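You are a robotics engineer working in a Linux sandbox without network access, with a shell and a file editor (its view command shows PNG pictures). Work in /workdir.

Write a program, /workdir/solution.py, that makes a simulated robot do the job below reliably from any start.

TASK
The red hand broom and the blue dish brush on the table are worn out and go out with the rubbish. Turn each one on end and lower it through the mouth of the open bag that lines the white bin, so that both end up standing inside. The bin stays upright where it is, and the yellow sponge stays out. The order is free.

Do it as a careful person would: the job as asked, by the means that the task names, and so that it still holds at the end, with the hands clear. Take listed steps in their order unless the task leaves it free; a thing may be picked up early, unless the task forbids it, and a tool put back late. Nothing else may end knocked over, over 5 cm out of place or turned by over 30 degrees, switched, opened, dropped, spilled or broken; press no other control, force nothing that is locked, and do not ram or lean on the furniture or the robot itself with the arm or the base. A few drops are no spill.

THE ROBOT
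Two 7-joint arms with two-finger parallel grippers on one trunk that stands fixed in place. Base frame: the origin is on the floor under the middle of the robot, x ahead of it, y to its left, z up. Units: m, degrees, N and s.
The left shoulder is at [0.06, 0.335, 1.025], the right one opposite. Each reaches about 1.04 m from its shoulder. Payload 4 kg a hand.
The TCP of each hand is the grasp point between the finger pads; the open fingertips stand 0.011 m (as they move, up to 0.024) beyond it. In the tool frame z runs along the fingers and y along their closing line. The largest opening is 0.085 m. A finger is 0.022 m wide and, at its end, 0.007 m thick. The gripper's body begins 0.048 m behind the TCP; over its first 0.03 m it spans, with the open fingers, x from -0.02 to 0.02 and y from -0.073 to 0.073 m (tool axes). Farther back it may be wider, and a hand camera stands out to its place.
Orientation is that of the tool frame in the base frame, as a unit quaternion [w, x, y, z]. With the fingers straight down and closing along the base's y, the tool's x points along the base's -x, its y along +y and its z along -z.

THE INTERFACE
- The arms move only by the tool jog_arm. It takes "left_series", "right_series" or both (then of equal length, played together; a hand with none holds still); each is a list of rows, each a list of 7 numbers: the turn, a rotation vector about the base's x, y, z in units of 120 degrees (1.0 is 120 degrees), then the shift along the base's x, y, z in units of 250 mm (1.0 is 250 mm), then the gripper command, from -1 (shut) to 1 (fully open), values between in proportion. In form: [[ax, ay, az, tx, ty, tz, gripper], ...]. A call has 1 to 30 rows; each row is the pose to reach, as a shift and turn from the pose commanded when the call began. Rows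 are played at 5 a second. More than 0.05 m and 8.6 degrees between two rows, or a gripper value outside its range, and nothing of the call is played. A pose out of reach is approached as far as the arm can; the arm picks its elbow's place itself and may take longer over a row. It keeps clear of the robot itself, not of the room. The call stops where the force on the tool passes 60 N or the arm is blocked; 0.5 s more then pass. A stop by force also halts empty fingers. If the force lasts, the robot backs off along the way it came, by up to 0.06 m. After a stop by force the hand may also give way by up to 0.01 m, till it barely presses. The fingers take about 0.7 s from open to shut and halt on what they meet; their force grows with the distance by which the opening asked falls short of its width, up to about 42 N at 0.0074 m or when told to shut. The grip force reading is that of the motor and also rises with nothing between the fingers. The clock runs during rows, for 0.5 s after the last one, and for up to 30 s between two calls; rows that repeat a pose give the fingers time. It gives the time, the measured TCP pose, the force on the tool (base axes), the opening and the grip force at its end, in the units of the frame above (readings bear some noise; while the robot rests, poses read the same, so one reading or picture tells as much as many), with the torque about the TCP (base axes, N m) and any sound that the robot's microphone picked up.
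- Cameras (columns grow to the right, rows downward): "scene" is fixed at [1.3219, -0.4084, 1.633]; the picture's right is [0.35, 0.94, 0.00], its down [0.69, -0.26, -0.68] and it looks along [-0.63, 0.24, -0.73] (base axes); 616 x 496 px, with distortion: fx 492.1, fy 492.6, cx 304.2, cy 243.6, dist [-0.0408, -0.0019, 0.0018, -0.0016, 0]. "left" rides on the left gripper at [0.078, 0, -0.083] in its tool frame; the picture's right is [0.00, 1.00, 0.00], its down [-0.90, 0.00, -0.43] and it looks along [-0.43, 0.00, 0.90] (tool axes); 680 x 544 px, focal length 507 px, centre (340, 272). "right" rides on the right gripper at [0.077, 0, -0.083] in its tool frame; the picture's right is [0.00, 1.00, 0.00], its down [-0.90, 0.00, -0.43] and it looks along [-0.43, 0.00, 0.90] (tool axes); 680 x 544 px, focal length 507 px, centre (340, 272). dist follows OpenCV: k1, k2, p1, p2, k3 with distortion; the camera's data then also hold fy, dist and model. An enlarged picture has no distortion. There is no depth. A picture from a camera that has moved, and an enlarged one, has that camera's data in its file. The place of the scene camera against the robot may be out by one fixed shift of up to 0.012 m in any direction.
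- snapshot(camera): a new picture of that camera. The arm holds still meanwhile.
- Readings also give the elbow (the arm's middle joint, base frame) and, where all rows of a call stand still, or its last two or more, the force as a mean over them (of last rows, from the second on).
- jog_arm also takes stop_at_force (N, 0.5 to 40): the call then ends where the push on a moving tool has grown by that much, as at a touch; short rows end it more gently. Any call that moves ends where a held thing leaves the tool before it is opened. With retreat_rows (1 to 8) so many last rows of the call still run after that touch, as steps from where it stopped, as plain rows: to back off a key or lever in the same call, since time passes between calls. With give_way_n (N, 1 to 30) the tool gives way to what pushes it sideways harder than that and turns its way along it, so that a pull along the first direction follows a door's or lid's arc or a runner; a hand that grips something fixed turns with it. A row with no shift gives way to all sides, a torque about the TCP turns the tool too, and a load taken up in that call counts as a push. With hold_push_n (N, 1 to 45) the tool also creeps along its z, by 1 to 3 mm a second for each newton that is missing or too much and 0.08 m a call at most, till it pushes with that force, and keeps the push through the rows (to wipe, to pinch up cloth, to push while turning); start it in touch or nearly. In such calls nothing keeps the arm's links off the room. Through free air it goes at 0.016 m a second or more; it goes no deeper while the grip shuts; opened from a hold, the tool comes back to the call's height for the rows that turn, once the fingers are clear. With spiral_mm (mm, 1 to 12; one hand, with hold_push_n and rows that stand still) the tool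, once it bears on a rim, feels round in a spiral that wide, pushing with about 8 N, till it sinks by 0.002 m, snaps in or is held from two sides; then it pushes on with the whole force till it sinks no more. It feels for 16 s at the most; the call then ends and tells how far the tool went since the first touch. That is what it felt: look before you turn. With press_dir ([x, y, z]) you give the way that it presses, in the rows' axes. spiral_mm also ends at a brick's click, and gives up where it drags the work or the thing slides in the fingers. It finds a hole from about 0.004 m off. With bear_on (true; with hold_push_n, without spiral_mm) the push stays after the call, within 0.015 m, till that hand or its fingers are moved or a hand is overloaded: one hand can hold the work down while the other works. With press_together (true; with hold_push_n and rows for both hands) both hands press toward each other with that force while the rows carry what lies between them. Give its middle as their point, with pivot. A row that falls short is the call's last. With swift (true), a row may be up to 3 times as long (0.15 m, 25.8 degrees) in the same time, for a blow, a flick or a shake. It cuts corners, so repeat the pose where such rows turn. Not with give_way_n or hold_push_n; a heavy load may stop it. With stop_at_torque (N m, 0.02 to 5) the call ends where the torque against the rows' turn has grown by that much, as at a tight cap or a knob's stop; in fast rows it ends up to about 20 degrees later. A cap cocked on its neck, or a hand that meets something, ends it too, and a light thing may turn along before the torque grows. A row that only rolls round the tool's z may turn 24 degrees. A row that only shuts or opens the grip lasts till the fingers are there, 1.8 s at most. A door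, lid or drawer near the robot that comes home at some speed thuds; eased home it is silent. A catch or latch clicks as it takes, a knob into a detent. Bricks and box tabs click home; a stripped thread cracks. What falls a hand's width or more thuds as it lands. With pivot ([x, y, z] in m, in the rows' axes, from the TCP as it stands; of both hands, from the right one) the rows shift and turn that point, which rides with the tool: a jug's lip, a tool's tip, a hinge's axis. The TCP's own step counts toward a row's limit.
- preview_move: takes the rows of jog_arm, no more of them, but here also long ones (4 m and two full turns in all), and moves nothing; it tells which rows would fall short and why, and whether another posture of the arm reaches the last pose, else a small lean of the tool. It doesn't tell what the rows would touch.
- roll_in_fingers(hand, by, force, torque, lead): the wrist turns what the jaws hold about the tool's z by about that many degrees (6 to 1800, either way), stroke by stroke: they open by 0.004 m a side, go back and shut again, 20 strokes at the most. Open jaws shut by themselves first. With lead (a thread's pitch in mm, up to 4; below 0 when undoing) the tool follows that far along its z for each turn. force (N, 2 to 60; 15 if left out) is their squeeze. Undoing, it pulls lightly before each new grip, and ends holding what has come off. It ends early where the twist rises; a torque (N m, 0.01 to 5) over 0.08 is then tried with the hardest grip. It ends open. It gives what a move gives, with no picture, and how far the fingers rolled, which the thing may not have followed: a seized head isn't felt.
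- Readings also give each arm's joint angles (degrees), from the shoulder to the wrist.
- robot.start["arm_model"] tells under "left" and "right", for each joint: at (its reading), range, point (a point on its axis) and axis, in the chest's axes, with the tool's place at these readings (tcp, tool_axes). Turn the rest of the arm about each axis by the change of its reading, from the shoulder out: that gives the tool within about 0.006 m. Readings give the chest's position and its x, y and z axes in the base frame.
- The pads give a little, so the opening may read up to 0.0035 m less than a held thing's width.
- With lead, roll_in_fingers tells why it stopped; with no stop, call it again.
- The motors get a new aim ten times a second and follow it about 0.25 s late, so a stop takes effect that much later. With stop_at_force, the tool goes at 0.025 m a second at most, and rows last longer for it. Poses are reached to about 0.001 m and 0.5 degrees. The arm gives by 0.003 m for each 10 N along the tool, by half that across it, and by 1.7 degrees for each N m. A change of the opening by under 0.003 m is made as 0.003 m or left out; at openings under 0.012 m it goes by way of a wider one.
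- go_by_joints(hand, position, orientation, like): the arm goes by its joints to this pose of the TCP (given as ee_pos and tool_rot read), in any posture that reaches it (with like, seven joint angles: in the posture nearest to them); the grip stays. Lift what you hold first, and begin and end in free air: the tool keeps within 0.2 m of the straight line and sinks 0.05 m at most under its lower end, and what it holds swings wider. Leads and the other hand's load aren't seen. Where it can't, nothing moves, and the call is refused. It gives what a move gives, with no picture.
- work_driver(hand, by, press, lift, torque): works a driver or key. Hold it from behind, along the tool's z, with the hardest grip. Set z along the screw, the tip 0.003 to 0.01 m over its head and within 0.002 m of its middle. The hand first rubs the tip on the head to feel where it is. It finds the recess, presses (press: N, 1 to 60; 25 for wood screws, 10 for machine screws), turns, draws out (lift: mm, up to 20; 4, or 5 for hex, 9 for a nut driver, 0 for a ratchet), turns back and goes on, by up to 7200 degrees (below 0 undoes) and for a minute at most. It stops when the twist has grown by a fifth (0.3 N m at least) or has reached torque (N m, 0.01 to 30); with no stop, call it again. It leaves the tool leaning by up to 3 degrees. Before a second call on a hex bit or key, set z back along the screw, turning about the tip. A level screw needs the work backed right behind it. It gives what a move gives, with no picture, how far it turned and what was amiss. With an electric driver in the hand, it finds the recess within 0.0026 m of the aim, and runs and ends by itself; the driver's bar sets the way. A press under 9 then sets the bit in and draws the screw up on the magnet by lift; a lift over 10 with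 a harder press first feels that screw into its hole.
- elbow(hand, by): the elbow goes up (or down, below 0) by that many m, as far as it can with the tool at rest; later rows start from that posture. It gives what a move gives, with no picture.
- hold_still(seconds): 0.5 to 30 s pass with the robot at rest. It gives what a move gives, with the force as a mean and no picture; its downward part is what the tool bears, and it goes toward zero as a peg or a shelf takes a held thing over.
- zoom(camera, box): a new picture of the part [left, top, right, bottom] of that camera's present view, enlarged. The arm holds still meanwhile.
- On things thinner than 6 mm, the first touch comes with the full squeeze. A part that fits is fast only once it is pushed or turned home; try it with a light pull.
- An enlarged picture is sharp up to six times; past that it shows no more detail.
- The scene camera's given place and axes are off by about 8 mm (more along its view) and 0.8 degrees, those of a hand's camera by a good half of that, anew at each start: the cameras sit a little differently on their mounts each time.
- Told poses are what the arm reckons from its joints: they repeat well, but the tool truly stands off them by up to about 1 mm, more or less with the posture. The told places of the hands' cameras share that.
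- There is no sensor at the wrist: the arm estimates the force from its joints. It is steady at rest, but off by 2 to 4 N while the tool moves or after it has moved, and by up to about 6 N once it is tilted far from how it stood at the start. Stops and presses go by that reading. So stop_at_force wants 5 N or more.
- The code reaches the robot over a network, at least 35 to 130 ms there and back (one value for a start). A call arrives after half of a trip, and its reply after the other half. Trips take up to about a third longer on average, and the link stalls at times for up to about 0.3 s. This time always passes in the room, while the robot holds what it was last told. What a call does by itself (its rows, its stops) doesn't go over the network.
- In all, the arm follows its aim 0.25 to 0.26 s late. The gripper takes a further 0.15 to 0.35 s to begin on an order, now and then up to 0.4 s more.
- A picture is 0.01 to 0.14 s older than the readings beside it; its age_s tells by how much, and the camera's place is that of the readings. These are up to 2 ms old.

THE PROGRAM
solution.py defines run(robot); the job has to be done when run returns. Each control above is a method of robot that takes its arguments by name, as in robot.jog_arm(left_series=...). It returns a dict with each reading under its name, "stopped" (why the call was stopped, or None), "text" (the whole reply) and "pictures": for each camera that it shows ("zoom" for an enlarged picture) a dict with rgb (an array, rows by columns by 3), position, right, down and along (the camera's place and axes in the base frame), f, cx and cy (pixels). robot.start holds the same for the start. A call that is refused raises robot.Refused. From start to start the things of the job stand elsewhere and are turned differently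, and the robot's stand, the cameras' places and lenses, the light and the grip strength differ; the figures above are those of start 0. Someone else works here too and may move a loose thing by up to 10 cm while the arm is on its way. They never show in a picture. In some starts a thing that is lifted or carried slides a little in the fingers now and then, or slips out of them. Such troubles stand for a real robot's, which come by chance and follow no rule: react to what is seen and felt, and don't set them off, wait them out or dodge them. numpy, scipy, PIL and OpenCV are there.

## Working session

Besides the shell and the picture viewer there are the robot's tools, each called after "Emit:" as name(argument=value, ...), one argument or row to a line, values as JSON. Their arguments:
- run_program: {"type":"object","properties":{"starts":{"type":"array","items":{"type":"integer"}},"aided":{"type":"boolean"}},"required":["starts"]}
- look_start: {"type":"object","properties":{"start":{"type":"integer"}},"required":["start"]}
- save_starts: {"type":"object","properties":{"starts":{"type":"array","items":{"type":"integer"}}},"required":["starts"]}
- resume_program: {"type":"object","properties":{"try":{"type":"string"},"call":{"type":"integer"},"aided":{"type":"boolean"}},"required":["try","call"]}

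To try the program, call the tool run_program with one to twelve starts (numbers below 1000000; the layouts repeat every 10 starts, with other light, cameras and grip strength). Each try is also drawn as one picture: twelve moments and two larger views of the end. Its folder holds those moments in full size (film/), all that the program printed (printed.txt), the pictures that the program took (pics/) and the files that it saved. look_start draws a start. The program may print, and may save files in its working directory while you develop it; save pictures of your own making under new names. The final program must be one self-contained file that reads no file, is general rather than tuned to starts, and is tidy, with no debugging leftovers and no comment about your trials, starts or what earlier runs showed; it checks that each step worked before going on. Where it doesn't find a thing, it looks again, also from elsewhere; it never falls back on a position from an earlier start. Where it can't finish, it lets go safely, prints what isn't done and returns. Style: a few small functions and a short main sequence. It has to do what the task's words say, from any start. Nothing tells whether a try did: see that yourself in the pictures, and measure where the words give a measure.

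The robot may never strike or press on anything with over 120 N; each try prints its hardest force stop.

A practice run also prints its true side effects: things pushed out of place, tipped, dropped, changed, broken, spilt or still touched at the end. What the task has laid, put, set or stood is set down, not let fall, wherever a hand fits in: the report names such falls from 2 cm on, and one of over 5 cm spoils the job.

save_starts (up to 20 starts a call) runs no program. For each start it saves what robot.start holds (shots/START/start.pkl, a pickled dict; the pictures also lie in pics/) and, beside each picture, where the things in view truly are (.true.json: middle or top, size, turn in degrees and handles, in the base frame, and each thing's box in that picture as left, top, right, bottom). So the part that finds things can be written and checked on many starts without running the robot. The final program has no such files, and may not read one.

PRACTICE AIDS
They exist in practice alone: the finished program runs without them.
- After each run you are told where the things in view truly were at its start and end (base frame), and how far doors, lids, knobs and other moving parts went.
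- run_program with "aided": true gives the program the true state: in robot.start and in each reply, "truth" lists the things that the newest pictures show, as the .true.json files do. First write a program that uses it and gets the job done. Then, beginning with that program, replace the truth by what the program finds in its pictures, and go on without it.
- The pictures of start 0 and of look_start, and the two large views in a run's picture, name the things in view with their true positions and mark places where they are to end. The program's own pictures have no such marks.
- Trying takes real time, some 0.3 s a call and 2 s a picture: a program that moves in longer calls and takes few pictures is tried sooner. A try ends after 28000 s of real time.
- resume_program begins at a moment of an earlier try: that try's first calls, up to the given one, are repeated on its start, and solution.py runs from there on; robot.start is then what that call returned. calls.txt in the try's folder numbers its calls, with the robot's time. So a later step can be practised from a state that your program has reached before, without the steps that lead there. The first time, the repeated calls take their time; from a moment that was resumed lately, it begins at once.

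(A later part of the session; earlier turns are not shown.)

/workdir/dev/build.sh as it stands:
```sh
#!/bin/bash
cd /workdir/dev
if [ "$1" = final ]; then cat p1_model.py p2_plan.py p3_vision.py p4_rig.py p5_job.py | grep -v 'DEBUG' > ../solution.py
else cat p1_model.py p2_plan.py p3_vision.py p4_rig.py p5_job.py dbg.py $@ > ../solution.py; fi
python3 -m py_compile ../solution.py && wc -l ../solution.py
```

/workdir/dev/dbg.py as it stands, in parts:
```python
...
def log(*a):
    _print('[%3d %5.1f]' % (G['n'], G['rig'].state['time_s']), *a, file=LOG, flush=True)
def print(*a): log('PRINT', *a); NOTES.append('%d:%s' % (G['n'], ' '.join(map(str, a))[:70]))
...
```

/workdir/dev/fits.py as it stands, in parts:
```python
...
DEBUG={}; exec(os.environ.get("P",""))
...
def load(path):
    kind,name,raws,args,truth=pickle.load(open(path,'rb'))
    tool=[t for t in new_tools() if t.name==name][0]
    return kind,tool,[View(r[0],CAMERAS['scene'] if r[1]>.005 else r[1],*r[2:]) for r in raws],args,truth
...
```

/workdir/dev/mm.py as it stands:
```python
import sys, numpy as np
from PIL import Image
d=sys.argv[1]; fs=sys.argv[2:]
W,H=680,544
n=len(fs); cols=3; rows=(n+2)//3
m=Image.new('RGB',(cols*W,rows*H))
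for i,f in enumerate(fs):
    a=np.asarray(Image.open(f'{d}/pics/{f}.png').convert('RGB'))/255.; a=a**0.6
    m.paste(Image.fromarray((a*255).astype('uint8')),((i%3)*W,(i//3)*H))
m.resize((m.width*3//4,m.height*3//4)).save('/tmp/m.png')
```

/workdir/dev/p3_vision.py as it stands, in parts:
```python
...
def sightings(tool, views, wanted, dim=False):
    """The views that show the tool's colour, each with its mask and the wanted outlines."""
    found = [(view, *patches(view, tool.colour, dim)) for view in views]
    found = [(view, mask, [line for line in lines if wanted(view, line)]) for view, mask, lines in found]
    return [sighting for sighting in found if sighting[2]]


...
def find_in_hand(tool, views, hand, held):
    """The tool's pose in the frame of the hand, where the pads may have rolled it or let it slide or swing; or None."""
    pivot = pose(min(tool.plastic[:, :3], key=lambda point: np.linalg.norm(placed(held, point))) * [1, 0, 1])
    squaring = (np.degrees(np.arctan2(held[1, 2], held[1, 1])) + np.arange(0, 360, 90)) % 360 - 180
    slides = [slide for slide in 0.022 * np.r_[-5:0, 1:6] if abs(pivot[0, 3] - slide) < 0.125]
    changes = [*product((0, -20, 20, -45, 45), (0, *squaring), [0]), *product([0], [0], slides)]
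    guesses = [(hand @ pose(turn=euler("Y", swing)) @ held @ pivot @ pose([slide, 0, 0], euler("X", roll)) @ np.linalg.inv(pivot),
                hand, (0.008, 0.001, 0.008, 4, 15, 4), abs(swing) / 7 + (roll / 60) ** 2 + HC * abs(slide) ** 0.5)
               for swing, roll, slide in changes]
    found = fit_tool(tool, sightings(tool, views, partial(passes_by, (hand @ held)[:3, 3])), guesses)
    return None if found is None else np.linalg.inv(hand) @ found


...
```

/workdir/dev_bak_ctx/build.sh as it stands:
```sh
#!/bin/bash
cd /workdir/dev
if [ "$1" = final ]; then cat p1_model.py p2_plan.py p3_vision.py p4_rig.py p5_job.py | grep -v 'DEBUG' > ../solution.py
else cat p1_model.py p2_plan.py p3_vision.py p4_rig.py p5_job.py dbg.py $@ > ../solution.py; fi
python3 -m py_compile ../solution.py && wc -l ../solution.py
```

```bash
cd /workdir/dev; export OMP_NUM_THREADS=1 OPENBLAS_NUM_THREADS=1; cat > t_sl2.py <<'E'
from fits import *
for n in '037_7/04 037_7/05 037_7/06 056_61/04 056_61/05 056_61/06 037_8/50 039_17/24 045_60/05 056_68/27 056_68/28 036_8/43'.split():
    r,k=n.split('/'); p='/workdir/runs/%s/fit_%s_hand.pkl'%(r.replace('_','_start'),k); kind,tool,views,(hand,held),t=load(p); H=find_in_hand(tool,views,hand,held); s=DEBUG['score']
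    print(n,'gain %.1f'%(s[:25].min()-s[25:].min()),'cost %.0f %.0f'%(DEBUG['cost'][s[:25].argmin()],DEBUG['cost'][25+s[25:].argmin()]),'views',[len(sightings(tool,[v],partial(passes_by,(hand@held)[:3,3]))) for v in views])
E
P="HC=14" python3 t_sl2.py; P="HC=14" python3 fits.py 039_start17/fit_24 045_start60/fit_05 037_start8/fit_50 >/dev/null
```

```text
037_7/04 gain 15.3 cost 18 5 views [0, 1, 1]
037_7/05 gain 14.4 cost 20 8 views [0, 1, 1]
037_7/06 gain 11.8 cost 20 9 views [0, 1, 1]
056_61/04 gain 6.5 cost 15 6 views [0, 1, 1]
056_61/05 gain 8.1 cost 15 4 views [0, 1, 1]
056_61/06 gain 15.3 cost 41 24 views [1, 1, 1]
037_8/50 gain 0.3 cost 23 18 views [1, 1, 1]
039_17/24 gain 5.8 cost 6 7 views [1, 0, 1]
045_60/05 gain 0.0 cost 10 8 views [0, 1, 1]
056_68/27 gain 1.2 cost 32 24 views [0, 1, 1]
056_68/28 gain 4.1 cost 34 26 views [0, 1, 1]
036_8/43 gain 0.7 cost 14 19 views [1, 0, 1]
```

View /tmp/m.png

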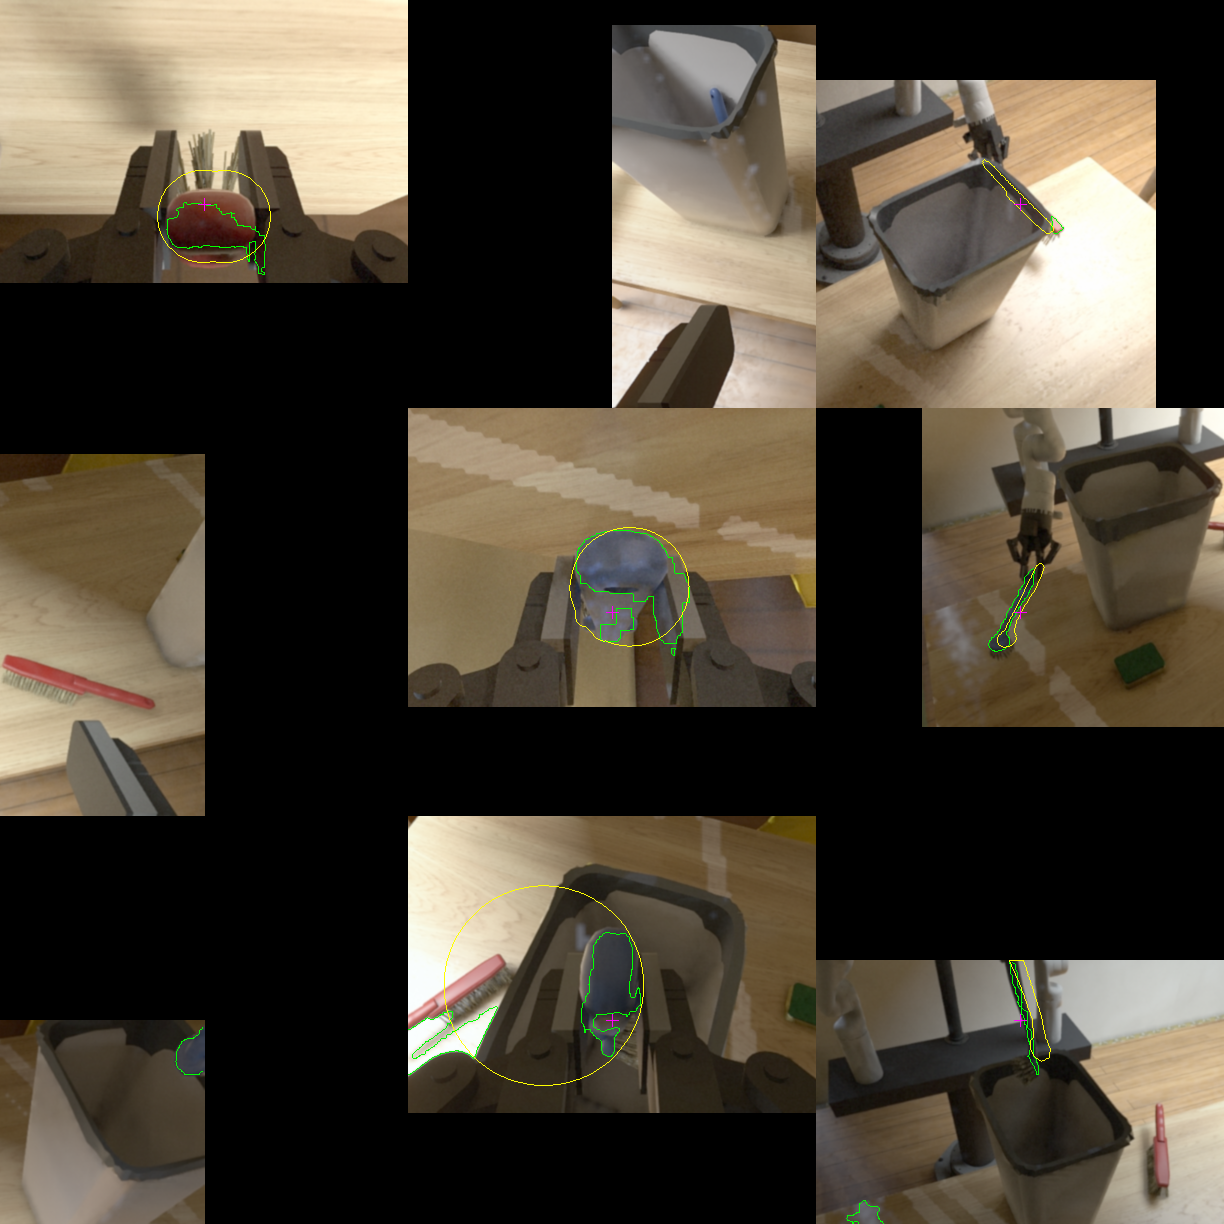

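```bash
cd /workdir/dev; export OMP_NUM_THREADS=1 OPENBLAS_NUM_THREADS=1; sed -i 's/ + HC \* abs(slide) \*\* 0.5)/ + 8 * bool(slide))/' p3_vision.py; python3 t_sl2.py; sed -n '/^def find_in_hand/,/^def find_in_bin/p' p3_vision.py; ./build.sh
```

```text
037_7/04 gain 12.0 cost 18 5 views [0, 1, 1]
037_7/05 gain 11.1 cost 20 8 views [0, 1, 1]
037_7/06 gain 8.5 cost 20 9 views [0, 1, 1]
056_61/04 gain 1.4 cost 15 6 views [0, 1, 1]
056_61/05 gain 3.0 cost 15 4 views [0, 1, 1]
056_61/06 gain 10.2 cost 41 24 views [1, 1, 1]
037_8/50 gain -4.8 cost 23 18 views [1, 1, 1]
039_17/24 gain -0.1 cost 6 7 views [1, 0, 1]
045_60/05 gain -5.9 cost 10 8 views [0, 1, 1]
056_68/27 gain -3.8 cost 32 24 views [0, 1, 1]
056_68/28 gain -1.0 cost 34 26 views [0, 1, 1]
036_8/43 gain -4.4 cost 14 19 views [1, 0, 1]
def find_in_hand(tool, views, hand, held):
    """The tool's pose in the frame of the hand, where the pads may have rolled it or let it slide or swing; or None."""
    pivot = pose(min(tool.plastic[:, :3], key=lambda point: np.linalg.norm(placed(held, point))) * [1, 0, 1])
    squaring = (np.degrees(np.arctan2(held[1, 2], held[1, 1])) + np.arange(0, 360, 90)) % 360 - 180
    slides = [slide for slide in 0.022 * np.r_[-5:0, 1:6] if abs(pivot[0, 3] - slide) < 0.125]
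    changes = [*product((0, -20, 20, -45, 45), (0, *squaring), [0]), *product([0], [0], slides)]
    guesses = [(hand @ pose(turn=euler("Y", swing)) @ held @ pivot @ pose([slide, 0, 0], euler("X", roll)) @ np.linalg.inv(pivot),
                hand, (0.008, 0.001, 0.008, 4, 15, 4), abs(swing) / 7 + (roll / 60) ** 2 + 8 * bool(slide))
               for swing, roll, slide in changes]
    found = fit_tool(tool, sightings(tool, views, partial(passes_by, (hand @ held)[:3, 3])), guesses)
    return None if found is None else np.linalg.inv(hand) @ found


def find_in_bin(tool, views, bin_pose):
1266 ../solution.py
```

Emit:
run_program(
  starts=[60,61,63,64,65,69],
  aided=true,
)

```text
start 60: the program ran to its end; ended at 214 s after 108 calls; force stops 0; side effects: none; picture: runs/057_start60/film.png
truly, at the start (base frame, m): hand brush middle [0.679, 0.07, 0.789], turned 58.0 degrees; dish brush middle [0.7, -0.542, 0.77], turned -34.0 degrees; rubbish bin middle [0.75, -0.261, 0.93], turned 88.0 degrees
truly, at the end (base frame, m): hand brush middle [0.778, -0.323, 0.894], turned 119.0 degrees; dish brush middle [0.797, -0.198, 0.872], turned -135.0 degrees

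start 61: the program ran to its end; ended at 222 s after 113 calls; force stops 0; side effects: none; picture: runs/057_start61/film.png
truly, at the start (base frame, m): hand brush middle [0.715, 0.398, 0.789], turned 18.0 degrees; dish brush middle [0.772, -0.419, 0.77], turned -2.0 degrees; rubbish bin middle [0.825, 0.0, 0.93], turned 90.0 degrees
truly, at the end (base frame, m): hand brush middle [0.851, -0.064, 0.894], turned 120.0 degrees; rubbish bin top [0.825, 0.0, 0.754], turned 90.0 degrees; dish brush middle [0.867, 0.062, 0.873], turned -127.0 degrees

start 63: the program ran to its end; ended at 209 s after 110 calls; force stops 0; side effects: none; picture: runs/057_start63/film.png
truly, at the start (base frame, m): hand brush middle [0.74, 0.444, 0.789], turned -30.0 degrees; dish brush middle [0.731, -0.364, 0.77], turned -5.0 degrees; rubbish bin middle [0.715, 0.143, 0.93], turned -180.0 degrees
truly, at the end (base frame, m): hand brush middle [0.773, 0.109, 0.894], turned 150.0 degrees; rubbish bin top [0.715, 0.143, 0.754], turned -180.0 degrees; dish brush middle [0.782, 0.203, 0.864], turned -151.0 degrees

start 64: the program ran to its end; ended at 253 s after 139 calls; force stops 0; side effects: none; picture: runs/057_start64/film.png
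truly, at the start (base frame, m): hand brush middle [0.687, 0.454, 0.789], turned 116.0 degrees; dish brush middle [0.702, -0.308, 0.77], turned -14.0 degrees; rubbish bin middle [0.655, -0.001, 0.93], turned 115.0 degrees; sponge middle [0.875, -0.25, 0.766], turned 90.0 degrees
truly, at the end (base frame, m): hand brush middle [0.707, -0.054, 0.894], turned 145.0 degrees; rubbish bin top [0.655, -0.001, 0.754], turned 115.0 degrees; dish brush middle [0.668, 0.079, 0.872], turned -108.0 degrees

start 65: the program ran to its end; ended at 359 s after 225 calls; force stops 0; side effects: none; picture: runs/057_start65/film.png
truly, at the start (base frame, m): hand brush middle [0.757, 0.546, 0.789], turned -88.0 degrees; dish brush middle [0.67, -0.459, 0.77], turned 100.0 degrees; rubbish bin middle [0.732, -0.069, 0.93], turned 173.0 degrees
truly, at the end (base frame, m): hand brush middle [0.779, -0.125, 0.896], turned -2.0 degrees; rubbish bin top [0.732, -0.069, 0.754], turned 173.0 degrees; dish brush middle [0.804, -0.034, 0.873], turned -144.0 degrees

start 69: the program ran to its end; ended at 249 s after 139 calls; force stops 0; side effects: none; picture: runs/057_start69/film.png
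truly, at the start (base frame, m): hand brush middle [0.77, 0.186, 0.789], turned 116.0 degrees; dish brush middle [0.634, -0.408, 0.77], turned 31.0 degrees; rubbish bin middle [0.663, -0.079, 0.93], turned 176.0 degrees
truly, at the end (base frame, m): hand brush middle [0.683, -0.121, 0.894], turned 138.0 degrees; rubbish bin top [0.663, -0.079, 0.754], turned 176.0 degrees; dish brush middle [0.732, -0.04, 0.873], turned -142.0 degrees
```

```bash
cd /workdir/dev; export OMP_NUM_THREADS=1 OPENBLAS_NUM_THREADS=1; python3 relset.py | grep "^057"; python3 t_alpha.py '057*' d v; python3 t_alpha.py '057*' h v; grep -h "ERR\|PRINT" ../runs/057*/log.txt | cut -c1-200; grep "inbin" ../runs/057*/log.txt | cut -c9-170; grep -v "insertion\|\] bin" ../runs/057_start65/log.txt | cut -c1-150
```

```text
057_60 foot [28. -1.] top [ 84. -20.] bristles  -18 fwd  16 side   0 -> c [ 64. -45.] h [ 90. -62.] z 0.872 e 1
057_61 foot [ 22. -11.] top [ 67. -32.] bristles  -25 fwd  13 side   0 -> c [ 62. -42.] h [ 89. -60.] z 0.873 e 1
057_63 foot [34.  8.] top [83. 25.] bristles   33 fwd  13 side  -3 -> c [66. 61.] h [90. 71.] z 0.864 e 1
057_64 foot [34. -6.] top [ 80. -24.] bristles  -18 fwd  13 side  -0 -> c [ 67. -46.] h [ 91. -62.] z 0.872 e 1
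057_65 foot [-32.  -3.] top [-84. -26.] bristles -136 fwd  14 side  -5 -> c [-67. -44.] h [-92. -62.] z 0.873 e 0
057_69 foot [30.  4.] top [79. 19.] bristles   32 fwd  13 side  -3 -> c [66. 44.] h [91. 62.] z 0.873 e 1
057_60/06 true [-57.   0.] prior [-57.   0.] err [ 1.3 -0.8] 0 e1 [-2.  1.  4.]
057_61/06 true [-57.  -1.] prior [-57.  -0.] err [-0.3 -0.5] 0 e2 [-3.  2.  3.]
057_63/06 true [-56.   0.] prior [-57.   0.] err [-0.5 -0.4] 0 e1 [ 1.  1. -2.]
057_64/06 true [-57.   1.] prior [-57.   0.] err [-0.6 -0.3] 0 e1 [-1.  0.  0.]
057_65/11 true [-58.  -1.] prior [-57.  -1.] err [-0.3 -0. ] 0 e1 [-2.  2.  1.]
057_69/06 true [-57.   1.] prior [-57.   0.] err [-0.2 -0.2] 0 e1 [-1.  1.  2.]
6 mean [-0.107 -0.371] sd [0.66  0.243] p90 [0.976 0.639] max [1.342 0.763] true side sd 0.6141050984079296
057_60/12 true [-34.   0.] prior [-33.   0.] err [-1.7 -1.2] 0 e0 [-1.  5. -3.]
057_61/12 true [-38.  -1.] prior [-37.  -0.] err [ 0.3 -0.2] 0 e0 [ 2. -1.  3.]
057_63/12 true [-38.  -0.] prior [-36.  -1.] err [ 0.2 -0.2] 0 e0 [ 1. -0.  2.]
057_64/17 true [-39.   0.] prior [-36.   1.] err [-0.2 -1.7] 0 e0 [2. 2. 4.]
057_65/32 true [-76.   0.] prior [-71.   0.] err [0.9 0.5] 0 e0 [-1. -0.  3.]
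057_69/17 true [-44.  -0.] prior [-31.   1.] err [-0.3 -0.3] 0 e0 [-0.  1.  4.]
6 mean [-0.133 -0.501] sd [0.818 0.725] p90 [1.316 1.427] max [1.748 1.666] true side sd 0.3131767193400222
[106 208.1] 14 inbin hand broom [ 0.75  -0.304  0.9  ] yaw   29 tilt  87 lean  4 cost 3 cov 1.00 marg 0.7 | err [-28  19   6] true yaw 119 tilt 82 !!ERR
057_start60/log.txt:[ 57 115.4] 7 inbin dish brush [ 0.79  -0.199  0.87 ] yaw -136 tilt  81 lean 22 cost 7 cov 0.97 marg 5.1 | err [-7 -1 -2] true yaw -135 tilt 7
057_start60/log.txt:[106 208.1] 13 inbin dish brush [ 0.79  -0.197  0.872] yaw -134 tilt  76 lean 21 cost 9 cov 0.97 marg 3.8 | err [-7  1  0] true yaw -135 tilt 
057_start60/log.txt:[106 208.1] 14 inbin hand broom [ 0.75  -0.304  0.9  ] yaw   29 tilt  87 lean  4 cost 3 cov 1.00 marg 0.7 | err [-28  19   6] true yaw 119 til
057_start61/log.txt:[ 58 111.0] 7 inbin dish brush [0.865 0.057 0.873] yaw -127 tilt  71 lean 21 cost 31 cov 1.00 marg 3.5 | err [-2 -5  0] true yaw -127 tilt 66
057_start61/log.txt:[109 214.6] 13 inbin dish brush [0.863 0.058 0.874] yaw -122 tilt  68 lean 22 cost 34 cov 1.00 marg 0.7 | err [-4 -4  1] true yaw -127 tilt 66
057_start61/log.txt:[109 214.6] 14 inbin hand broom [ 0.854 -0.067  0.892] yaw  114 tilt  83 lean  7 cost 4 cov 0.94 marg 2.5 | err [ 3 -3 -2] true yaw 120 tilt 8
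057_start63/log.txt:[ 58 113.2] 7 inbin dish brush [0.786 0.203 0.866] yaw -149 tilt 105 lean 20 cost 56 cov 0.95 marg 0.4 | err [4 0 2] true yaw -151 tilt 114
057_start63/log.txt:[107 201.5] 13 inbin dish brush [0.786 0.206 0.867] yaw -144 tilt 102 lean 18 cost 38 cov 0.95 marg 1.2 | err [4 3 3] true yaw -151 tilt 114
057_start63/log.txt:[107 201.5] 14 inbin hand broom [0.78  0.111 0.892] yaw  150 tilt  83 lean  7 cost 4 cov 1.00 marg 2.3 | err [ 7  2 -2] true yaw 150 tilt 82
057_start64/log.txt:[ 58 113.2] 7 inbin dish brush [0.664 0.074 0.872] yaw -107 tilt  80 lean 20 cost 6 cov 1.00 marg 4.1 | err [-4 -5  0] true yaw -108 tilt 75
057_start64/log.txt:[137 246.6] 18 inbin dish brush [0.666 0.074 0.871] yaw -105 tilt  81 lean 20 cost 11 cov 1.00 marg 3.0 | err [-2 -5 -1] true yaw -108 tilt 75
057_start64/log.txt:[137 246.6] 19 inbin hand broom [ 0.714 -0.054  0.894] yaw  156 tilt  84 lean  6 cost 5 cov 0.97 marg 1.2 | err [7 0 0] true yaw 145 tilt 82
057_start65/log.txt:[ 88 147.3] 12 inbin dish brush [ 0.801 -0.036  0.873] yaw -147 tilt  73 lean 20 cost 5 cov 1.00 marg 2.0 | err [-3 -2  0] true yaw -144 tilt 
057_start65/log.txt:[223 352.7] 33 inbin dish brush [ 0.799 -0.034  0.874] yaw -146 tilt  72 lean 21 cost 9 cov 1.00 marg 5.5 | err [-5  0  1] true yaw -144 tilt 
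057_start65/log.txt:[223 352.7] 34 inbin hand broom [ 0.778 -0.121  0.9  ] yaw  101 tilt  90 lean  5 cost 5 cov 0.58 marg 1.7 | err [-1  4  4] true yaw -2 tilt 90
057_start69/log.txt:[ 60 114.6] 7 inbin dish brush [ 0.724 -0.04   0.874] yaw -152 tilt  72 lean 19 cost 8 cov 1.00 marg 0.1 | err [-8  0  1] true yaw -142 tilt 7
057_start69/log.txt:[137 242.2] 18 inbin dish brush [ 0.737 -0.039  0.872] yaw   29 tilt 111 lean 21 cost 13 cov 0.93 marg 0.1 | err [ 5  1 -1] true yaw -142 tilt
057_start69/log.txt:[137 242.2] 19 inbin hand broom [ 0.694 -0.12   0.901] yaw -171 tilt  86 lean  4 cost 7 cov 0.92 marg 0.3 | err [11  1  7] true yaw 138 tilt 8
[ 15  25.8] 1 table dish brush [ 0.672 -0.456  0.77 ] yaw   99 tilt   0 lean 90 cost 4 cov 1.00 marg 8.3 | err [2 3 0] true yaw 100 tilt 0
[ 15  25.8] 2 table hand broom [0.754 0.553 0.789] yaw  -88 tilt   0 lean 90 cost 3 cov 1.00 marg 8.8 | err [-3  7  0] true yaw -88 tilt 0
[ 15  25.8] relaying 77 ('right', array([ 0.669, -0.441,  0.781]), array([ 0.731, -0.359,  0.781]))
[ 22  42.5] 3 table dish brush [ 0.67  -0.457  0.77 ] yaw  100 tilt   0 lean 90 cost 4 cov 1.00 marg 14.1 | err [0 2 0] true yaw 100 tilt 0
[ 28  49.4] 4 hand alpha -90 tcp [15.  0. 11.] -> alpha -89 tcp [16. -0. 11.] w [(0.0176, 38.9)] [ 0.67  -0.458  0.771] yaw  100 tilt   1 lean 89 cost
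[ 32  51.2] 5 hand alpha -90 tcp [15.  0. 11.] -> alpha -89 tcp [16. -0. 10.] w [(0.0176, 38.8)] [ 0.671 -0.458  0.832] yaw  101 tilt   1 lean 89 cost
[ 37  60.5] 6 hand alpha -89 tcp [16. -0. 10.] -> alpha -88 tcp [16. -0. 12.] w [(0.0176, 39.0)] [ 0.719 -0.371  0.896] yaw   45 tilt   2 lean 88 cost
[ 44  68.1] 7 table dish brush [ 0.718 -0.369  0.773] yaw   45 tilt   2 lean 89 cost 5 cov 1.00 marg 16.7 | err [0 2 3] true yaw 44 tilt 4
[ 49  75.1] 8 table dish brush [ 0.715 -0.373  0.773] yaw   45 tilt   2 lean 89 cost 5 cov 1.00 marg 14.4 | err [-3 -2  3] true yaw 44 tilt 4
[ 55  81.8] 9 hand alpha -57 tcp [-97.  -0.   1.] -> alpha -56 tcp [-100.   -0.    0.] w [(0.0248, 38.4)] [ 0.717 -0.372  0.772] yaw   44 tilt   3 lea
[ 59  83.6] 10 hand alpha -57 tcp [-97.  -0.   1.] -> alpha -57 tcp [-98.  -0.   4.] w [(0.0248, 39.1)] [ 0.715 -0.372  0.83 ] yaw   44 tilt   2 lean 
[ 68 104.7] 11 hand alpha -57 tcp [-98.  -0.   4.] -> alpha -58 tcp [-101.   -0.    6.] w [(0.0244, 38.8)] [ 0.723 -0.073  1.268] yaw   28 tilt  95 le
[ 73 126.8] stopped: jog_arm stopped in row 3 (right hand): the force on the tool changed by as much as was asked; the  [([0.8108, -0.054, 0.9778], [-
[ 75 126.8] release at [ 0.811 -0.054  0.978] F [-1.8, -1.1, 0.6] {'dish': ([0.794, -0.061, 0.879], -164.0, 76, [[0.815, -0.053, 0.94]])}
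[ 78 128.6] released {'dish': ([0.804, -0.034, 0.873], -144.0, 72, [[0.831, -0.019, 0.93]])}
[ 88 147.3] 12 inbin dish brush [ 0.801 -0.036  0.873] yaw -147 tilt  73 lean 20 cost 5 cov 1.00 marg 2.0 | err [-3 -2  0] true yaw -144 tilt 72
[ 93 152.4] 13 table hand broom [0.754 0.552 0.789] yaw  -88 tilt   0 lean 90 cost 3 cov 1.00 marg 9.0 | err [-3  6  0] true yaw -88 tilt 0
[ 93 152.4] relaying 489 ('left', array([0.753, 0.595, 0.814]), array([0.639, 0.547, 0.814]))
[100 167.5] 14 table hand broom [0.757 0.548 0.789] yaw  -88 tilt   0 lean 90 cost 7 cov 0.99 marg 16.3 | err [0 2 0] true yaw -88 tilt 0
[106 174.1] 15 hand alpha -135 tcp [-43.   0.  25.] -> alpha -134 tcp [-43.   0.  25.] w [(0.022, 38.7)] [0.757 0.547 0.789] yaw  -87 tilt   1 lean 89
[110 176.0] 16 hand alpha -135 tcp [-43.   0.  25.] -> alpha -134 tcp [-43.   0.  25.] w [(0.022, 38.9)] [0.757 0.548 0.847] yaw  -87 tilt   1 lean 89
[115 184.9] 17 hand alpha -134 tcp [-43.   0.  25.] -> alpha -133 tcp [-44.   0.  25.] w [(0.022, 39.1)] [0.685 0.468 0.892] yaw  -60 tilt   3 lean 87
[122 192.4] 18 table hand broom [0.611 0.489 0.781] yaw  -66 tilt 177 lean 87 cost 4 cov 0.55 marg 11.3 | err [1 3 1] true yaw -67 tilt 177
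[122 192.4] relaying 49 ('left', array([0.591, 0.533, 0.775]), array([0.708, 0.286, 0.775]))
[128 203.4] 19 table hand broom [0.61  0.485 0.781] yaw  -67 tilt 177 lean 87 cost 3 cov 0.48 marg 14.8 | err [ 0 -1  1] true yaw -67 tilt 177
[134 210.5] 20 hand alpha -45 tcp [-48.   0.   8.] -> None w [(0.022, 38.9)] NONE cover 0.24 truth [0.61, 0.486, 0.78]
[138 212.5] 21 hand alpha -45 tcp [-48.   0.   8.] -> None w [(0.022, 38.8)] NONE cover 0.24 truth [0.609, 0.486, 0.841]
[144 228.3] 22 hand alpha -45 tcp [-48.   0.   8.] -> alpha -45 tcp [-44.   0.   9.] w [(0.022, 39.0)] [0.707 0.284 0.889] yaw   30 tilt 177 lean 87 c
[151 236.2] 23 table hand broom [0.751 0.309 0.782] yaw   30 tilt 177 lean 88 cost 5 cov 0.77 marg 9.9 | err [3 1 2] true yaw 30 tilt 177
[151 236.2] relaying 36 None
[151 236.2] relaying 120 ('left', array([0.711, 0.286, 0.775]), array([0.711, 0.287, 0.775]))
[157 245.7] 24 table hand broom [0.75  0.309 0.782] yaw   29 tilt 177 lean 88 cost 6 cov 0.77 marg 10.6 | err [2 1 2] true yaw 30 tilt 177
[163 252.7] 25 hand alpha -90 tcp [-45.   0.   8.] -> alpha -88 tcp [-46.  -0.   6.] w [(0.022, 38.3)] [0.752 0.309 0.779] yaw   29 tilt 175 lean 85 c
[167 254.6] 26 hand alpha -90 tcp [-45.   0.   8.] -> alpha -87 tcp [-47.  -0.   6.] w [(0.022, 39.1)] [0.75  0.31  0.837] yaw   30 tilt 174 lean 84 c
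[172 263.5] 27 hand alpha -87 tcp [-47.  -0.   6.] -> alpha -87 tcp [-47.  -0.   6.] w [(0.022, 39.3)] [0.754 0.312 0.9  ] yaw   30 tilt 174 lean 84 c
[179 271.2] 28 table hand broom [0.751 0.312 0.786] yaw   33 tilt 174 lean 84 cost 9 cov 0.41 marg 7.0 | err [2 5 6] true yaw 31 tilt 177
[185 280.1] 29 table hand broom [0.746 0.305 0.786] yaw   31 tilt 174 lean 84 cost 6 cov 0.85 marg 10.7 | err [-3 -2  6] true yaw 31 tilt 177
[191 286.5] 30 hand alpha -57 tcp [-106.    0.   21.] -> alpha -56 tcp [-104.   -0.   17.] w [(0.022, 39.1)] [0.744 0.304 0.781] yaw   31 tilt 173 lea
[195 288.3] 31 hand alpha -57 tcp [-106.    0.   21.] -> alpha -56 tcp [-104.    0.   17.] w [(0.022, 38.8)] [0.744 0.305 0.839] yaw   31 tilt 172 lea
[203 309.5] 32 hand alpha -56 tcp [-104.    0.   17.] -> alpha -59 tcp [-110.    0.   12.] w [(0.022, 38.5)] [ 0.695 -0.051  1.289] yaw  -32 tilt  80 
[208 332.4] stopped: jog_arm stopped in row 3 (left hand): the force on the tool changed by as much as was asked; the c [([0.8048, -0.1169, 1.0093], [
[210 332.4] release at [ 0.805 -0.117  1.009] F [0.6, 0.6, -0.4] {'hand': ([0.787, -0.112, 0.898], -177.0, 94, [[0.813, -0.125, 0.981]]), 'dish': ([0.
[213 334.2] released {'hand': ([0.779, -0.123, 0.896], -99.0, 90, [[0.803, -0.127, 0.981]]), 'dish': ([0.804, -0.034, 0.873], -144.0, 72, [[0.831, -0.
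[223 352.7] 33 inbin dish brush [ 0.799 -0.034  0.874] yaw -146 tilt  72 lean 21 cost 9 cov 1.00 marg 5.5 | err [-5  0  1] true yaw -144 tilt 72
[223 352.7] 34 inbin hand broom [ 0.778 -0.121  0.9  ] yaw  101 tilt  90 lean  5 cost 5 cov 0.58 marg 1.7 | err [-1  4  4] true yaw -2 tilt 90
[225 359.2] END {'hand brush': ([0.779, -0.125, 0.896], 90, [[0.803, -0.128, 0.981]]), 'dish brush': ([0.804, -0.034, 0.873], 72, [[0.831, -0.019, 0.9
```

```bash
cd /workdir/dev; sed -n 108,123p ../runs/057_start65/calls.txt | tr '\n' ';'; echo; python3 - <<'E'
import glob,re
for f in sorted(glob.glob('/workdir/runs/0[2345]*/log.txt')):
    L=[l for l in open(f) if re.search(r' (hand|table) |relaying|PRINT',l)]
    for a,b in zip(L,L[1:]):
        if ' hand alpha' in a and ' table ' in b and 'true yaw' in a and 'true yaw' in b:
            ta,tb=[int(re.search(r'true yaw \S+ tilt (\d+)',x).group(1)) for x in (a,b)]; al=re.search(r'alpha (-?\d+)',a).group(1)
            if 'broom' in b and ta<20: print(f[14:-8],b[:5],'alpha',al,ta,'->',tb, '!!' if abs(ta-tb)>30 else '')
E
ls ../runs/057_start65/pics/*png | sed 's/.*\///' | awk -F_ '$1>112 && $1<140' | tr '\n' ' '
```

```text
108 176.1 s snapshot;109 176.2 s snapshot;110 176.3 s snapshot;111 182.9 s jog_arm;112 184.9 s jog_arm;113 185.0 s snapshot;114 185.1 s snapshot;115 185.2 s snapshot;116 187.2 s jog_arm;117 188.8 s jog_arm;118 190.8 s jog_arm;119 192.4 s jog_arm;120 192.5 s snapshot;121 192.6 s snapshot;122 192.7 s snapshot;123 199.2 s jog_arm;
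023_start2 [129  alpha -92 0 -> 0 
023_start4 [ 84  alpha -91 0 -> 0 
023_start5 [134  alpha -90 12 -> 177 !!
023_start6 [336  alpha -105 1 -> 0 
023_start7 [115  alpha 88 0 -> 0 
028_start2 [172  alpha -90 0 -> 0 
028_start4 [120  alpha -90 0 -> 0 
028_start5 [169  alpha -90 12 -> 177 !!
028_start6 [115  alpha -105 0 -> 0 
029_start1 [ 93  alpha -54 1 -> 0 
029_start7 [132  alpha 90 1 -> 177 !!
029_start9 [152  alpha -120 1 -> 0 
034_start13 [ 43  alpha -54 4 -> 0 
036_start13 [ 39  alpha -54 13 -> 177 !!
037_start17 [138  alpha 88 1 -> 0 
037_start2 [120  alpha -92 0 -> 0 
037_start7 [116  alpha 87 2 -> 177 !!
037_start9 [162  alpha -119 4 -> 0 
039_start12 [155  alpha -87 3 -> 0 
039_start17 [135  alpha 89 0 -> 0 
039_start2 [134  alpha -92 0 -> 0 
039_start27 [151  alpha -86 2 -> 177 !!
039_start7 [120  alpha 89 1 -> 0 
056_start62 [121  alpha -90 0 -> 0 
057_start64 [ 93  alpha -94 0 -> 0 
057_start65 [122  alpha -134 1 -> 177 !!
057_start69 [ 94  alpha -118 0 -> 0 
117_left.png 118_right.png 119_scene.png 123_left.png 124_right.png 125_scene.png 127_left.png 128_right.png 129_scene.png 132_left.png 133_right.png 134_scene.png 139_left.png 
```

```bash
cd /workdir; python3 dev/mm.py runs/057_start65 117_left 119_scene 118_right 123_left 125_scene 124_right; grep -n "^\[1[12]" runs/057_start65/log.txt | cut -c1-260
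```

```text
35:[110 176.0] 16 hand alpha -135 tcp [-43.   0.  25.] -> alpha -134 tcp [-43.   0.  25.] w [(0.022, 38.9)] [0.757 0.548 0.847] yaw  -87 tilt   1 lean 89 cost 2 cov 0.58 marg 6.9 | err [ 1  2 -1] true yaw -88 tilt 1
36:[115 184.9] 17 hand alpha -134 tcp [-43.   0.  25.] -> alpha -133 tcp [-44.   0.  25.] w [(0.022, 39.1)] [0.685 0.468 0.892] yaw  -60 tilt   3 lean 87 cost 2 cov 0.67 marg 6.8 | err [ 1  1 -1] true yaw -60 tilt 1
37:[122 192.4] 18 table hand broom [0.611 0.489 0.781] yaw  -66 tilt 177 lean 87 cost 4 cov 0.55 marg 11.3 | err [1 3 1] true yaw -67 tilt 177
38:[122 192.4] insertion left drop 0.008 cost 0.113 gaps 0.011 0.027 cont 0.016 q [ 50  70  54  15  -6  83 -66] corner [ 0.11  -0.075] foot [ 0.721 -0.045] z 1.007 tilt 99
39:[122 192.4] insertion right drop 0.007 cost 0.076 gaps 0.011 0.013 cont 0.011 q [ 50  60  47  51  12  54 -69] corner [-0.11   0.075] foot [ 0.791 -0.119] z 1.008 tilt 92
40:[122 192.4] relaying 49 ('left', array([0.591, 0.533, 0.775]), array([0.708, 0.286, 0.775]))
41:[128 203.4] bin 3 [  0.733  -0.072 173.504] clarity 18 err [ 1. -3.] 0.5
42:[128 203.4] 19 table hand broom [0.61  0.485 0.781] yaw  -67 tilt 177 lean 87 cost 3 cov 0.48 marg 14.8 | err [ 0 -1  1] true yaw -67 tilt 177
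```

View /tmp/m.png

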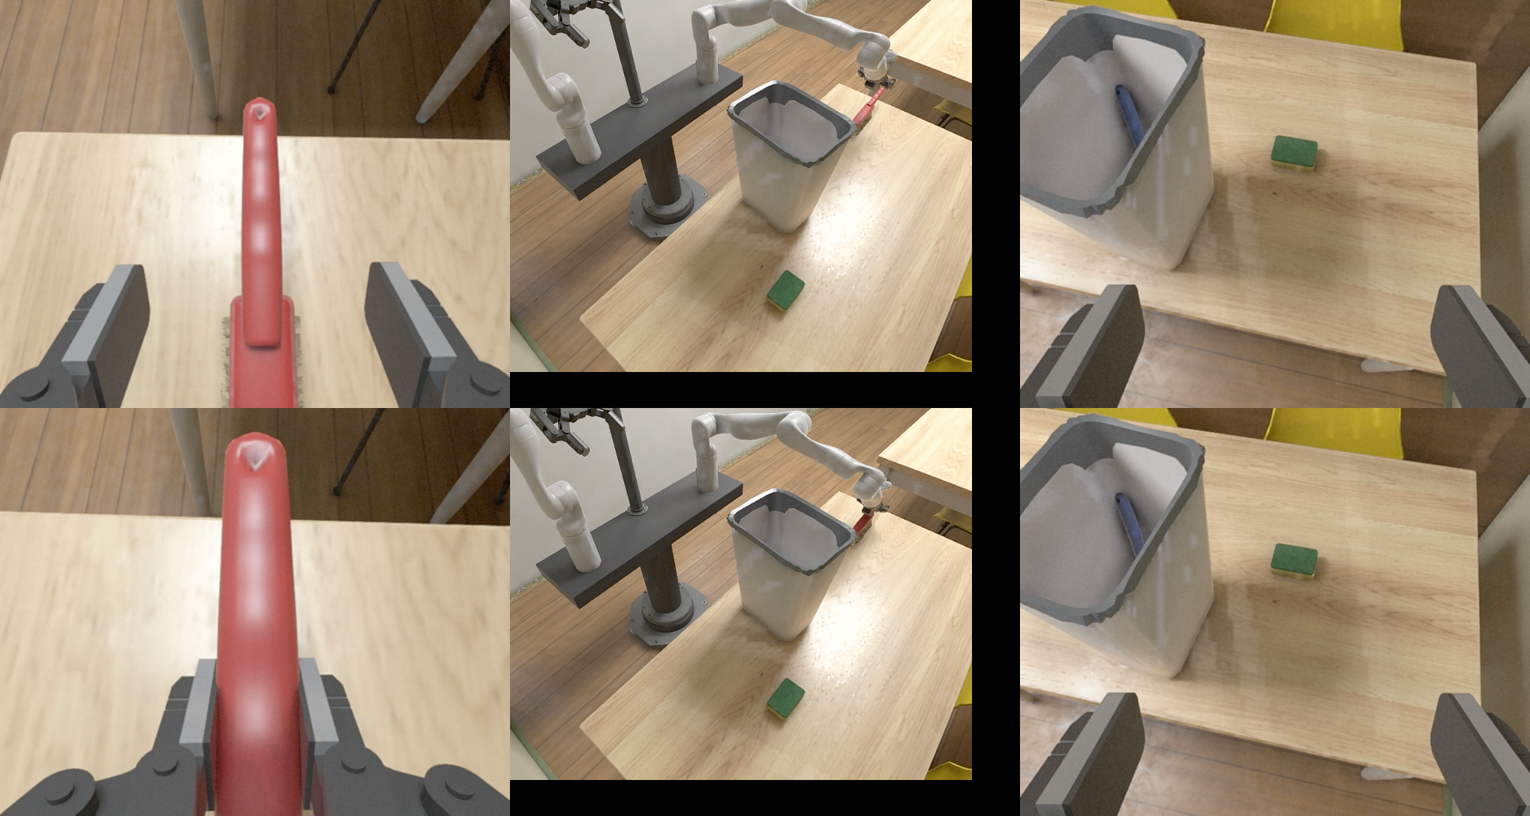

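```bash
cd /workdir; ls runs/057_start65/pics/*png | sed 's/.*\///' | awk -F_ '$1>130 && $1<160' | tr '\n' ' '; python3 dev/mm.py runs/057_start65 132_left 134_scene 133_right 139_left 141_scene 140_right; python3 - <<'E'
import json
for n in ('132_left','139_left'):
    d=json.load(open('/workdir/runs/057_start65/pics/%s.json'%n)); print({k:d[k] for k in d if k in('position','along','down')})
E
```

```text
132_left.png 133_right.png 134_scene.png 139_left.png 140_right.png 141_scene.png 146_left.png 147_right.png 148_scene.png 152_left.png 153_right.png 154_scene.png 156_left.png 157_right.png 158_scene.png {'position': [0.6654, 0.5003, 1.0328], 'down': [0.4695, -0.8144, -0.3412], 'along': [-0.1696, 0.296, -0.94]}
{'position': [0.6638, 0.4994, 1.0359], 'down': [0.4724, -0.816, -0.3332], 'along': [-0.1603, 0.2922, -0.9428]}
```

View /tmp/m.png

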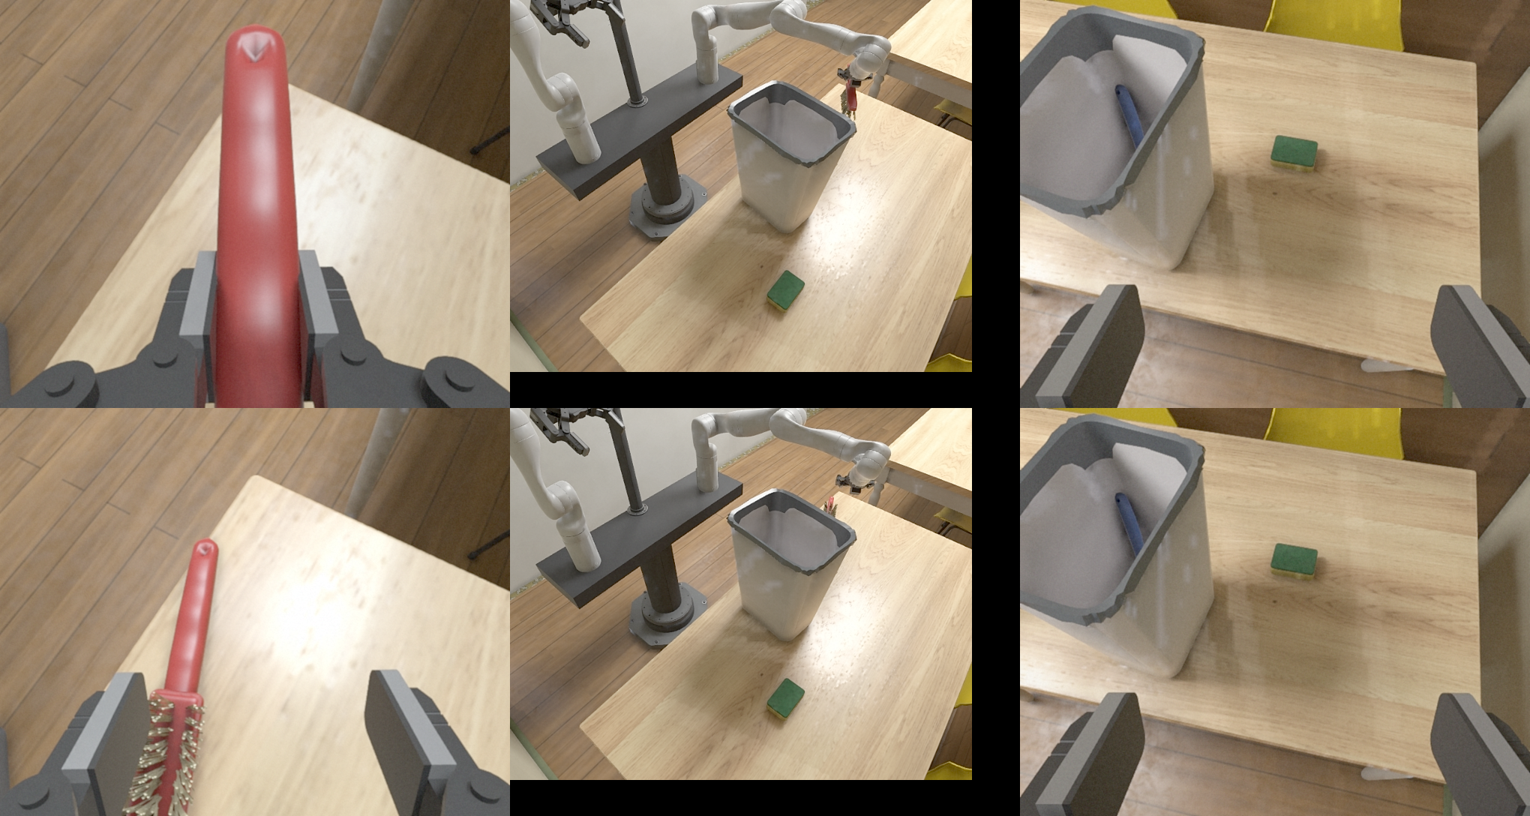

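```bash
cd /workdir/dev; python3 - <<'E'
import glob,re
for f in sorted(glob.glob('/workdir/runs/0[2345]*/log.txt')):
    A=open(f).read().split('\n'); I=[i for i,l in enumerate(A) if re.search(r' (hand|table) |relaying|PRINT',l)]
    for i,j in zip(I,I[1:]):
        a,b=A[i],A[j]
        if ' hand alpha' in a and ' table ' in b and 'true yaw' in a and 'true yaw' in b:
            ta,tb=[int(re.search(r'true yaw \S+ tilt (\d+)',x).group(1)) for x in (a,b)]; al=re.search(r'alpha (-?\d+)',a).group(1)
            if 'broom' in b and ta<20: print(f[14:-8],b[:5],re.search(r'-> (alpha.*?\])',a).group(1) if 'None' not in a else '',re.search(r'(tilt +\d+ lean \d+)',a).group(1),re.search(r'err (\[.*?\])',a).group(1),ta,'->',tb,re.search(r'\[0[^\]]*\]',b).group(0), '!!' if abs(ta-tb)>30 else '',[x[-52:] for x in A[i+1:j] if 'stopped' in x])
E
grep -n "def lay_down" -A18 old1/p5_job.py 2>/dev/null | head -30; grep -n "def lay_down" -A16 final_040.py
```

```text
023_start2 [129  alpha -91 tcp [-51.   0.  24.] tilt   1 lean 89 [ 0 -3  3] 0 -> 0 [0.661 0.431 0.789]  [" pose now lies on the row's line, as far along as th"]
023_start4 [ 84  alpha -93 tcp [-46.  -0.  26.] tilt   3 lean 87 [-2  6  3] 0 -> 0 [0.631 0.461 0.789]  []
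023_start5 [134  alpha -89 tcp [-50.  -1.  27.] tilt   1 lean 89 [-4  0 -2] 12 -> 177 [0.663 0.466 0.781] !! []
023_start6 [336  alpha -104 tcp [-50.   0.  19.] tilt   2 lean 89 [-2 -3  6] 1 -> 0 [0.643 0.547 0.789]  []
023_start7 [115  alpha 89 tcp [-43.  -4.  29.] tilt   1 lean 89 [ 1 -1 -3] 0 -> 0 [0.629 0.346 0.789]  []
028_start2 [172  alpha -93 tcp [-43.   0.  27.] tilt   3 lean 87 [-4  2  1] 0 -> 0 [0.663 0.431 0.789]  []
028_start4 [120  alpha -91 tcp [-49.  -0.  25.] tilt   0 lean 90 [5 2 2] 0 -> 0 [0.691 0.471 0.789]  [' the c [([0.6463, 0.4587, 0.8146], [0.1, 0.0, 1.2])]']
028_start5 [169  alpha -89 tcp [-45.  -1.  27.] tilt   1 lean 89 [-5  2 -3] 12 -> 177 [0.645 0.48  0.781] !! []
028_start6 [115  alpha -103 tcp [-44.  -0.  24.] tilt   1 lean 89 [0 0 1] 0 -> 0 [0.673 0.54  0.789]  []
029_start1 [ 93  alpha -52 tcp [-105.   -0.   19.] tilt   2 lean 88 [-2 -2 -2] 1 -> 0 [0.718 0.401 0.79 ]  []
029_start7 [132  alpha 85 tcp [-44.  -0.  27.] tilt  32 lean 86 [ 1 10  0] 1 -> 177 [0.592 0.386 0.781] !! []
029_start9 [152  alpha -121 tcp [-43.  -0.  24.] tilt   1 lean 89 [0 0 4] 1 -> 0 [0.66  0.311 0.79 ]  []
034_start13 [ 43  alpha -51 tcp [-106.    0.   19.] tilt   2 lean 88 [-1  0  4] 4 -> 0 [0.748 0.44  0.792]  ['he c [([0.6569, 0.4932, 0.8092], [-0.1, -1.1, 0.7])]']
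036_start13 [ 39  alpha -46 tcp [-106.    0.   19.] tilt   8 lean 82 [ 1 -1 10] 13 -> 177 [0.718 0.406 0.781] !! []
037_start17 [138  alpha 109 tcp [-45.  -4.  23.] tilt  60 lean 71 [ -5 -27  25] 1 -> 0 [0.685 0.318 0.789]  ['the c [([0.6467, 0.3203, 0.8138], [0.6, -1.4, 1.0])]']
037_start2 [120  alpha -89 tcp [-46.   0.  27.] tilt   0 lean 90 [ 1 -1 -1] 0 -> 0 [0.659 0.43  0.789]  []
037_start7 [116  alpha 86 tcp [-43.  -3.  26.] tilt   2 lean 88 [ 0  1 -2] 2 -> 177 [0.691 0.382 0.781] !! []
037_start9 [162  alpha -118 tcp [-42.  -0.  26.] tilt   2 lean 88 [0 1 3] 4 -> 0 [0.66  0.31  0.791]  []
039_start12 [155  alpha -89 tcp [-45.  -0.  22.] tilt   1 lean 89 [ 4 -7  6] 3 -> 0 [0.69  0.432 0.794]  ['the c [([0.6684, 0.4688, 0.816], [0.4, -0.8, -0.3])]']
039_start17 [135  alpha 100 tcp [-45.   1.  23.] tilt  59 lean 79 [  1 -25  24] 0 -> 0 [0.686 0.314 0.789]  ['he c [([0.6455, 0.3084, 0.8132], [-0.5, -0.6, 0.8])]']
039_start2 [134  alpha -90 tcp [-44.  -0.  27.] tilt   0 lean 90 [-1  0 -1] 0 -> 0 [0.658 0.432 0.788]  []
039_start27 [151  alpha -45 tcp [-38.  -4.  29.] tilt  38 lean 53 [-35   9 -20] 2 -> 177 [0.645 0.311 0.781] !! []
039_start7 [120  alpha 90 tcp [-44.  -3.  27.] tilt   1 lean 89 [ 2 -3 -1] 1 -> 0 [0.692 0.316 0.788]  []
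056_start62 [121  alpha -89 tcp [-45.  -0.  28.] tilt   2 lean 89 [-2 -1 -5] 0 -> 0 [0.69 0.43 0.79]  []
057_start64 [ 93  alpha -89 tcp [-43.   0.  28.] tilt   1 lean 89 [ 1  0 -2] 0 -> 0 [0.684 0.469 0.79 ]  []
057_start65 [122  alpha -133 tcp [-44.   0.  25.] tilt   3 lean 87 [ 1  1 -1] 1 -> 177 [0.611 0.489 0.781] !! []
057_start69 [ 94  alpha -118 tcp [-46.  -0.  25.] tilt   2 lean 88 [-1  2 -2] 0 -> 0 [0.663 0.266 0.792]  []
98:    def lay_down(self, arm, tool, held, target, q):
99-        """Carries the tool to the table, feels for it and lets go there."""
100-        rig = self.rig
101-        rig.travel(arm, q, self.room(arm, tool), placed(held, tool.balls))
102-        rig.move(arm, [raised(target, 0.025)], 0.4)
103-        rig.glide(arm, [raised(target, -0.002)], stop_at_force=6)
104-        rig.fingers(arm, OPEN)
105-        rig.move(arm, [hover(target)])
106-        self.see_table(rig.look(), [tool])
107-
108-    def bring_over_mouth(self, arm, tool, held):
109-        """Turns the tool on end over the bin; gives the way down, planned for the hold and bin as seen from there."""
110-        rig, contents = self.rig, self.balls_of(self.binned)
111-        path = plan_insertion(arm, tool, held, self.bin_pose, contents)[0]
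112-        for _ in range(4):
113-            rig.travel(arm, path[0], self.room(arm, tool), placed(held, tool.balls))
114-            views = rig.look()
115-            held = self.see_load(arm, tool, held, views)
116-            self.see_bin(views)
936:    def lay_down(self, arm, tool, held, target, q):
937-        """Carries the tool to a place on the table; wherever it gets, it lowers it until it rests before letting go."""
938-        rig = self.rig
939-        try:
940-            rig.travel(arm, q, self.room(arm, tool), placed(held, tool.balls))
941-            held = self.see_load(arm, tool, held)
942-            rig.move(arm, [raised(target, TABLE_Z + 0.025 - lowest(placed(target @ held, tool.balls)))], 0.5)
943-        finally:
944-            if rig.holding(arm):
945-                hand = raised(rig.tool(arm), TABLE_Z - lowest(placed(rig.tool(arm) @ held, tool.balls)))
946-                rig.glide(arm, [raised(hand, -0.002)], stop_at_force=6)
947-                tool.pose = hand @ held
948-                rig.fingers(arm, OPEN)
949-                rig.glide(arm, [hover(rig.tool(arm))], 0.6)
950-        self.see_table(rig.look(), [tool])
951-
952-    def bring_over_mouth(self, arm, tool, held):
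```

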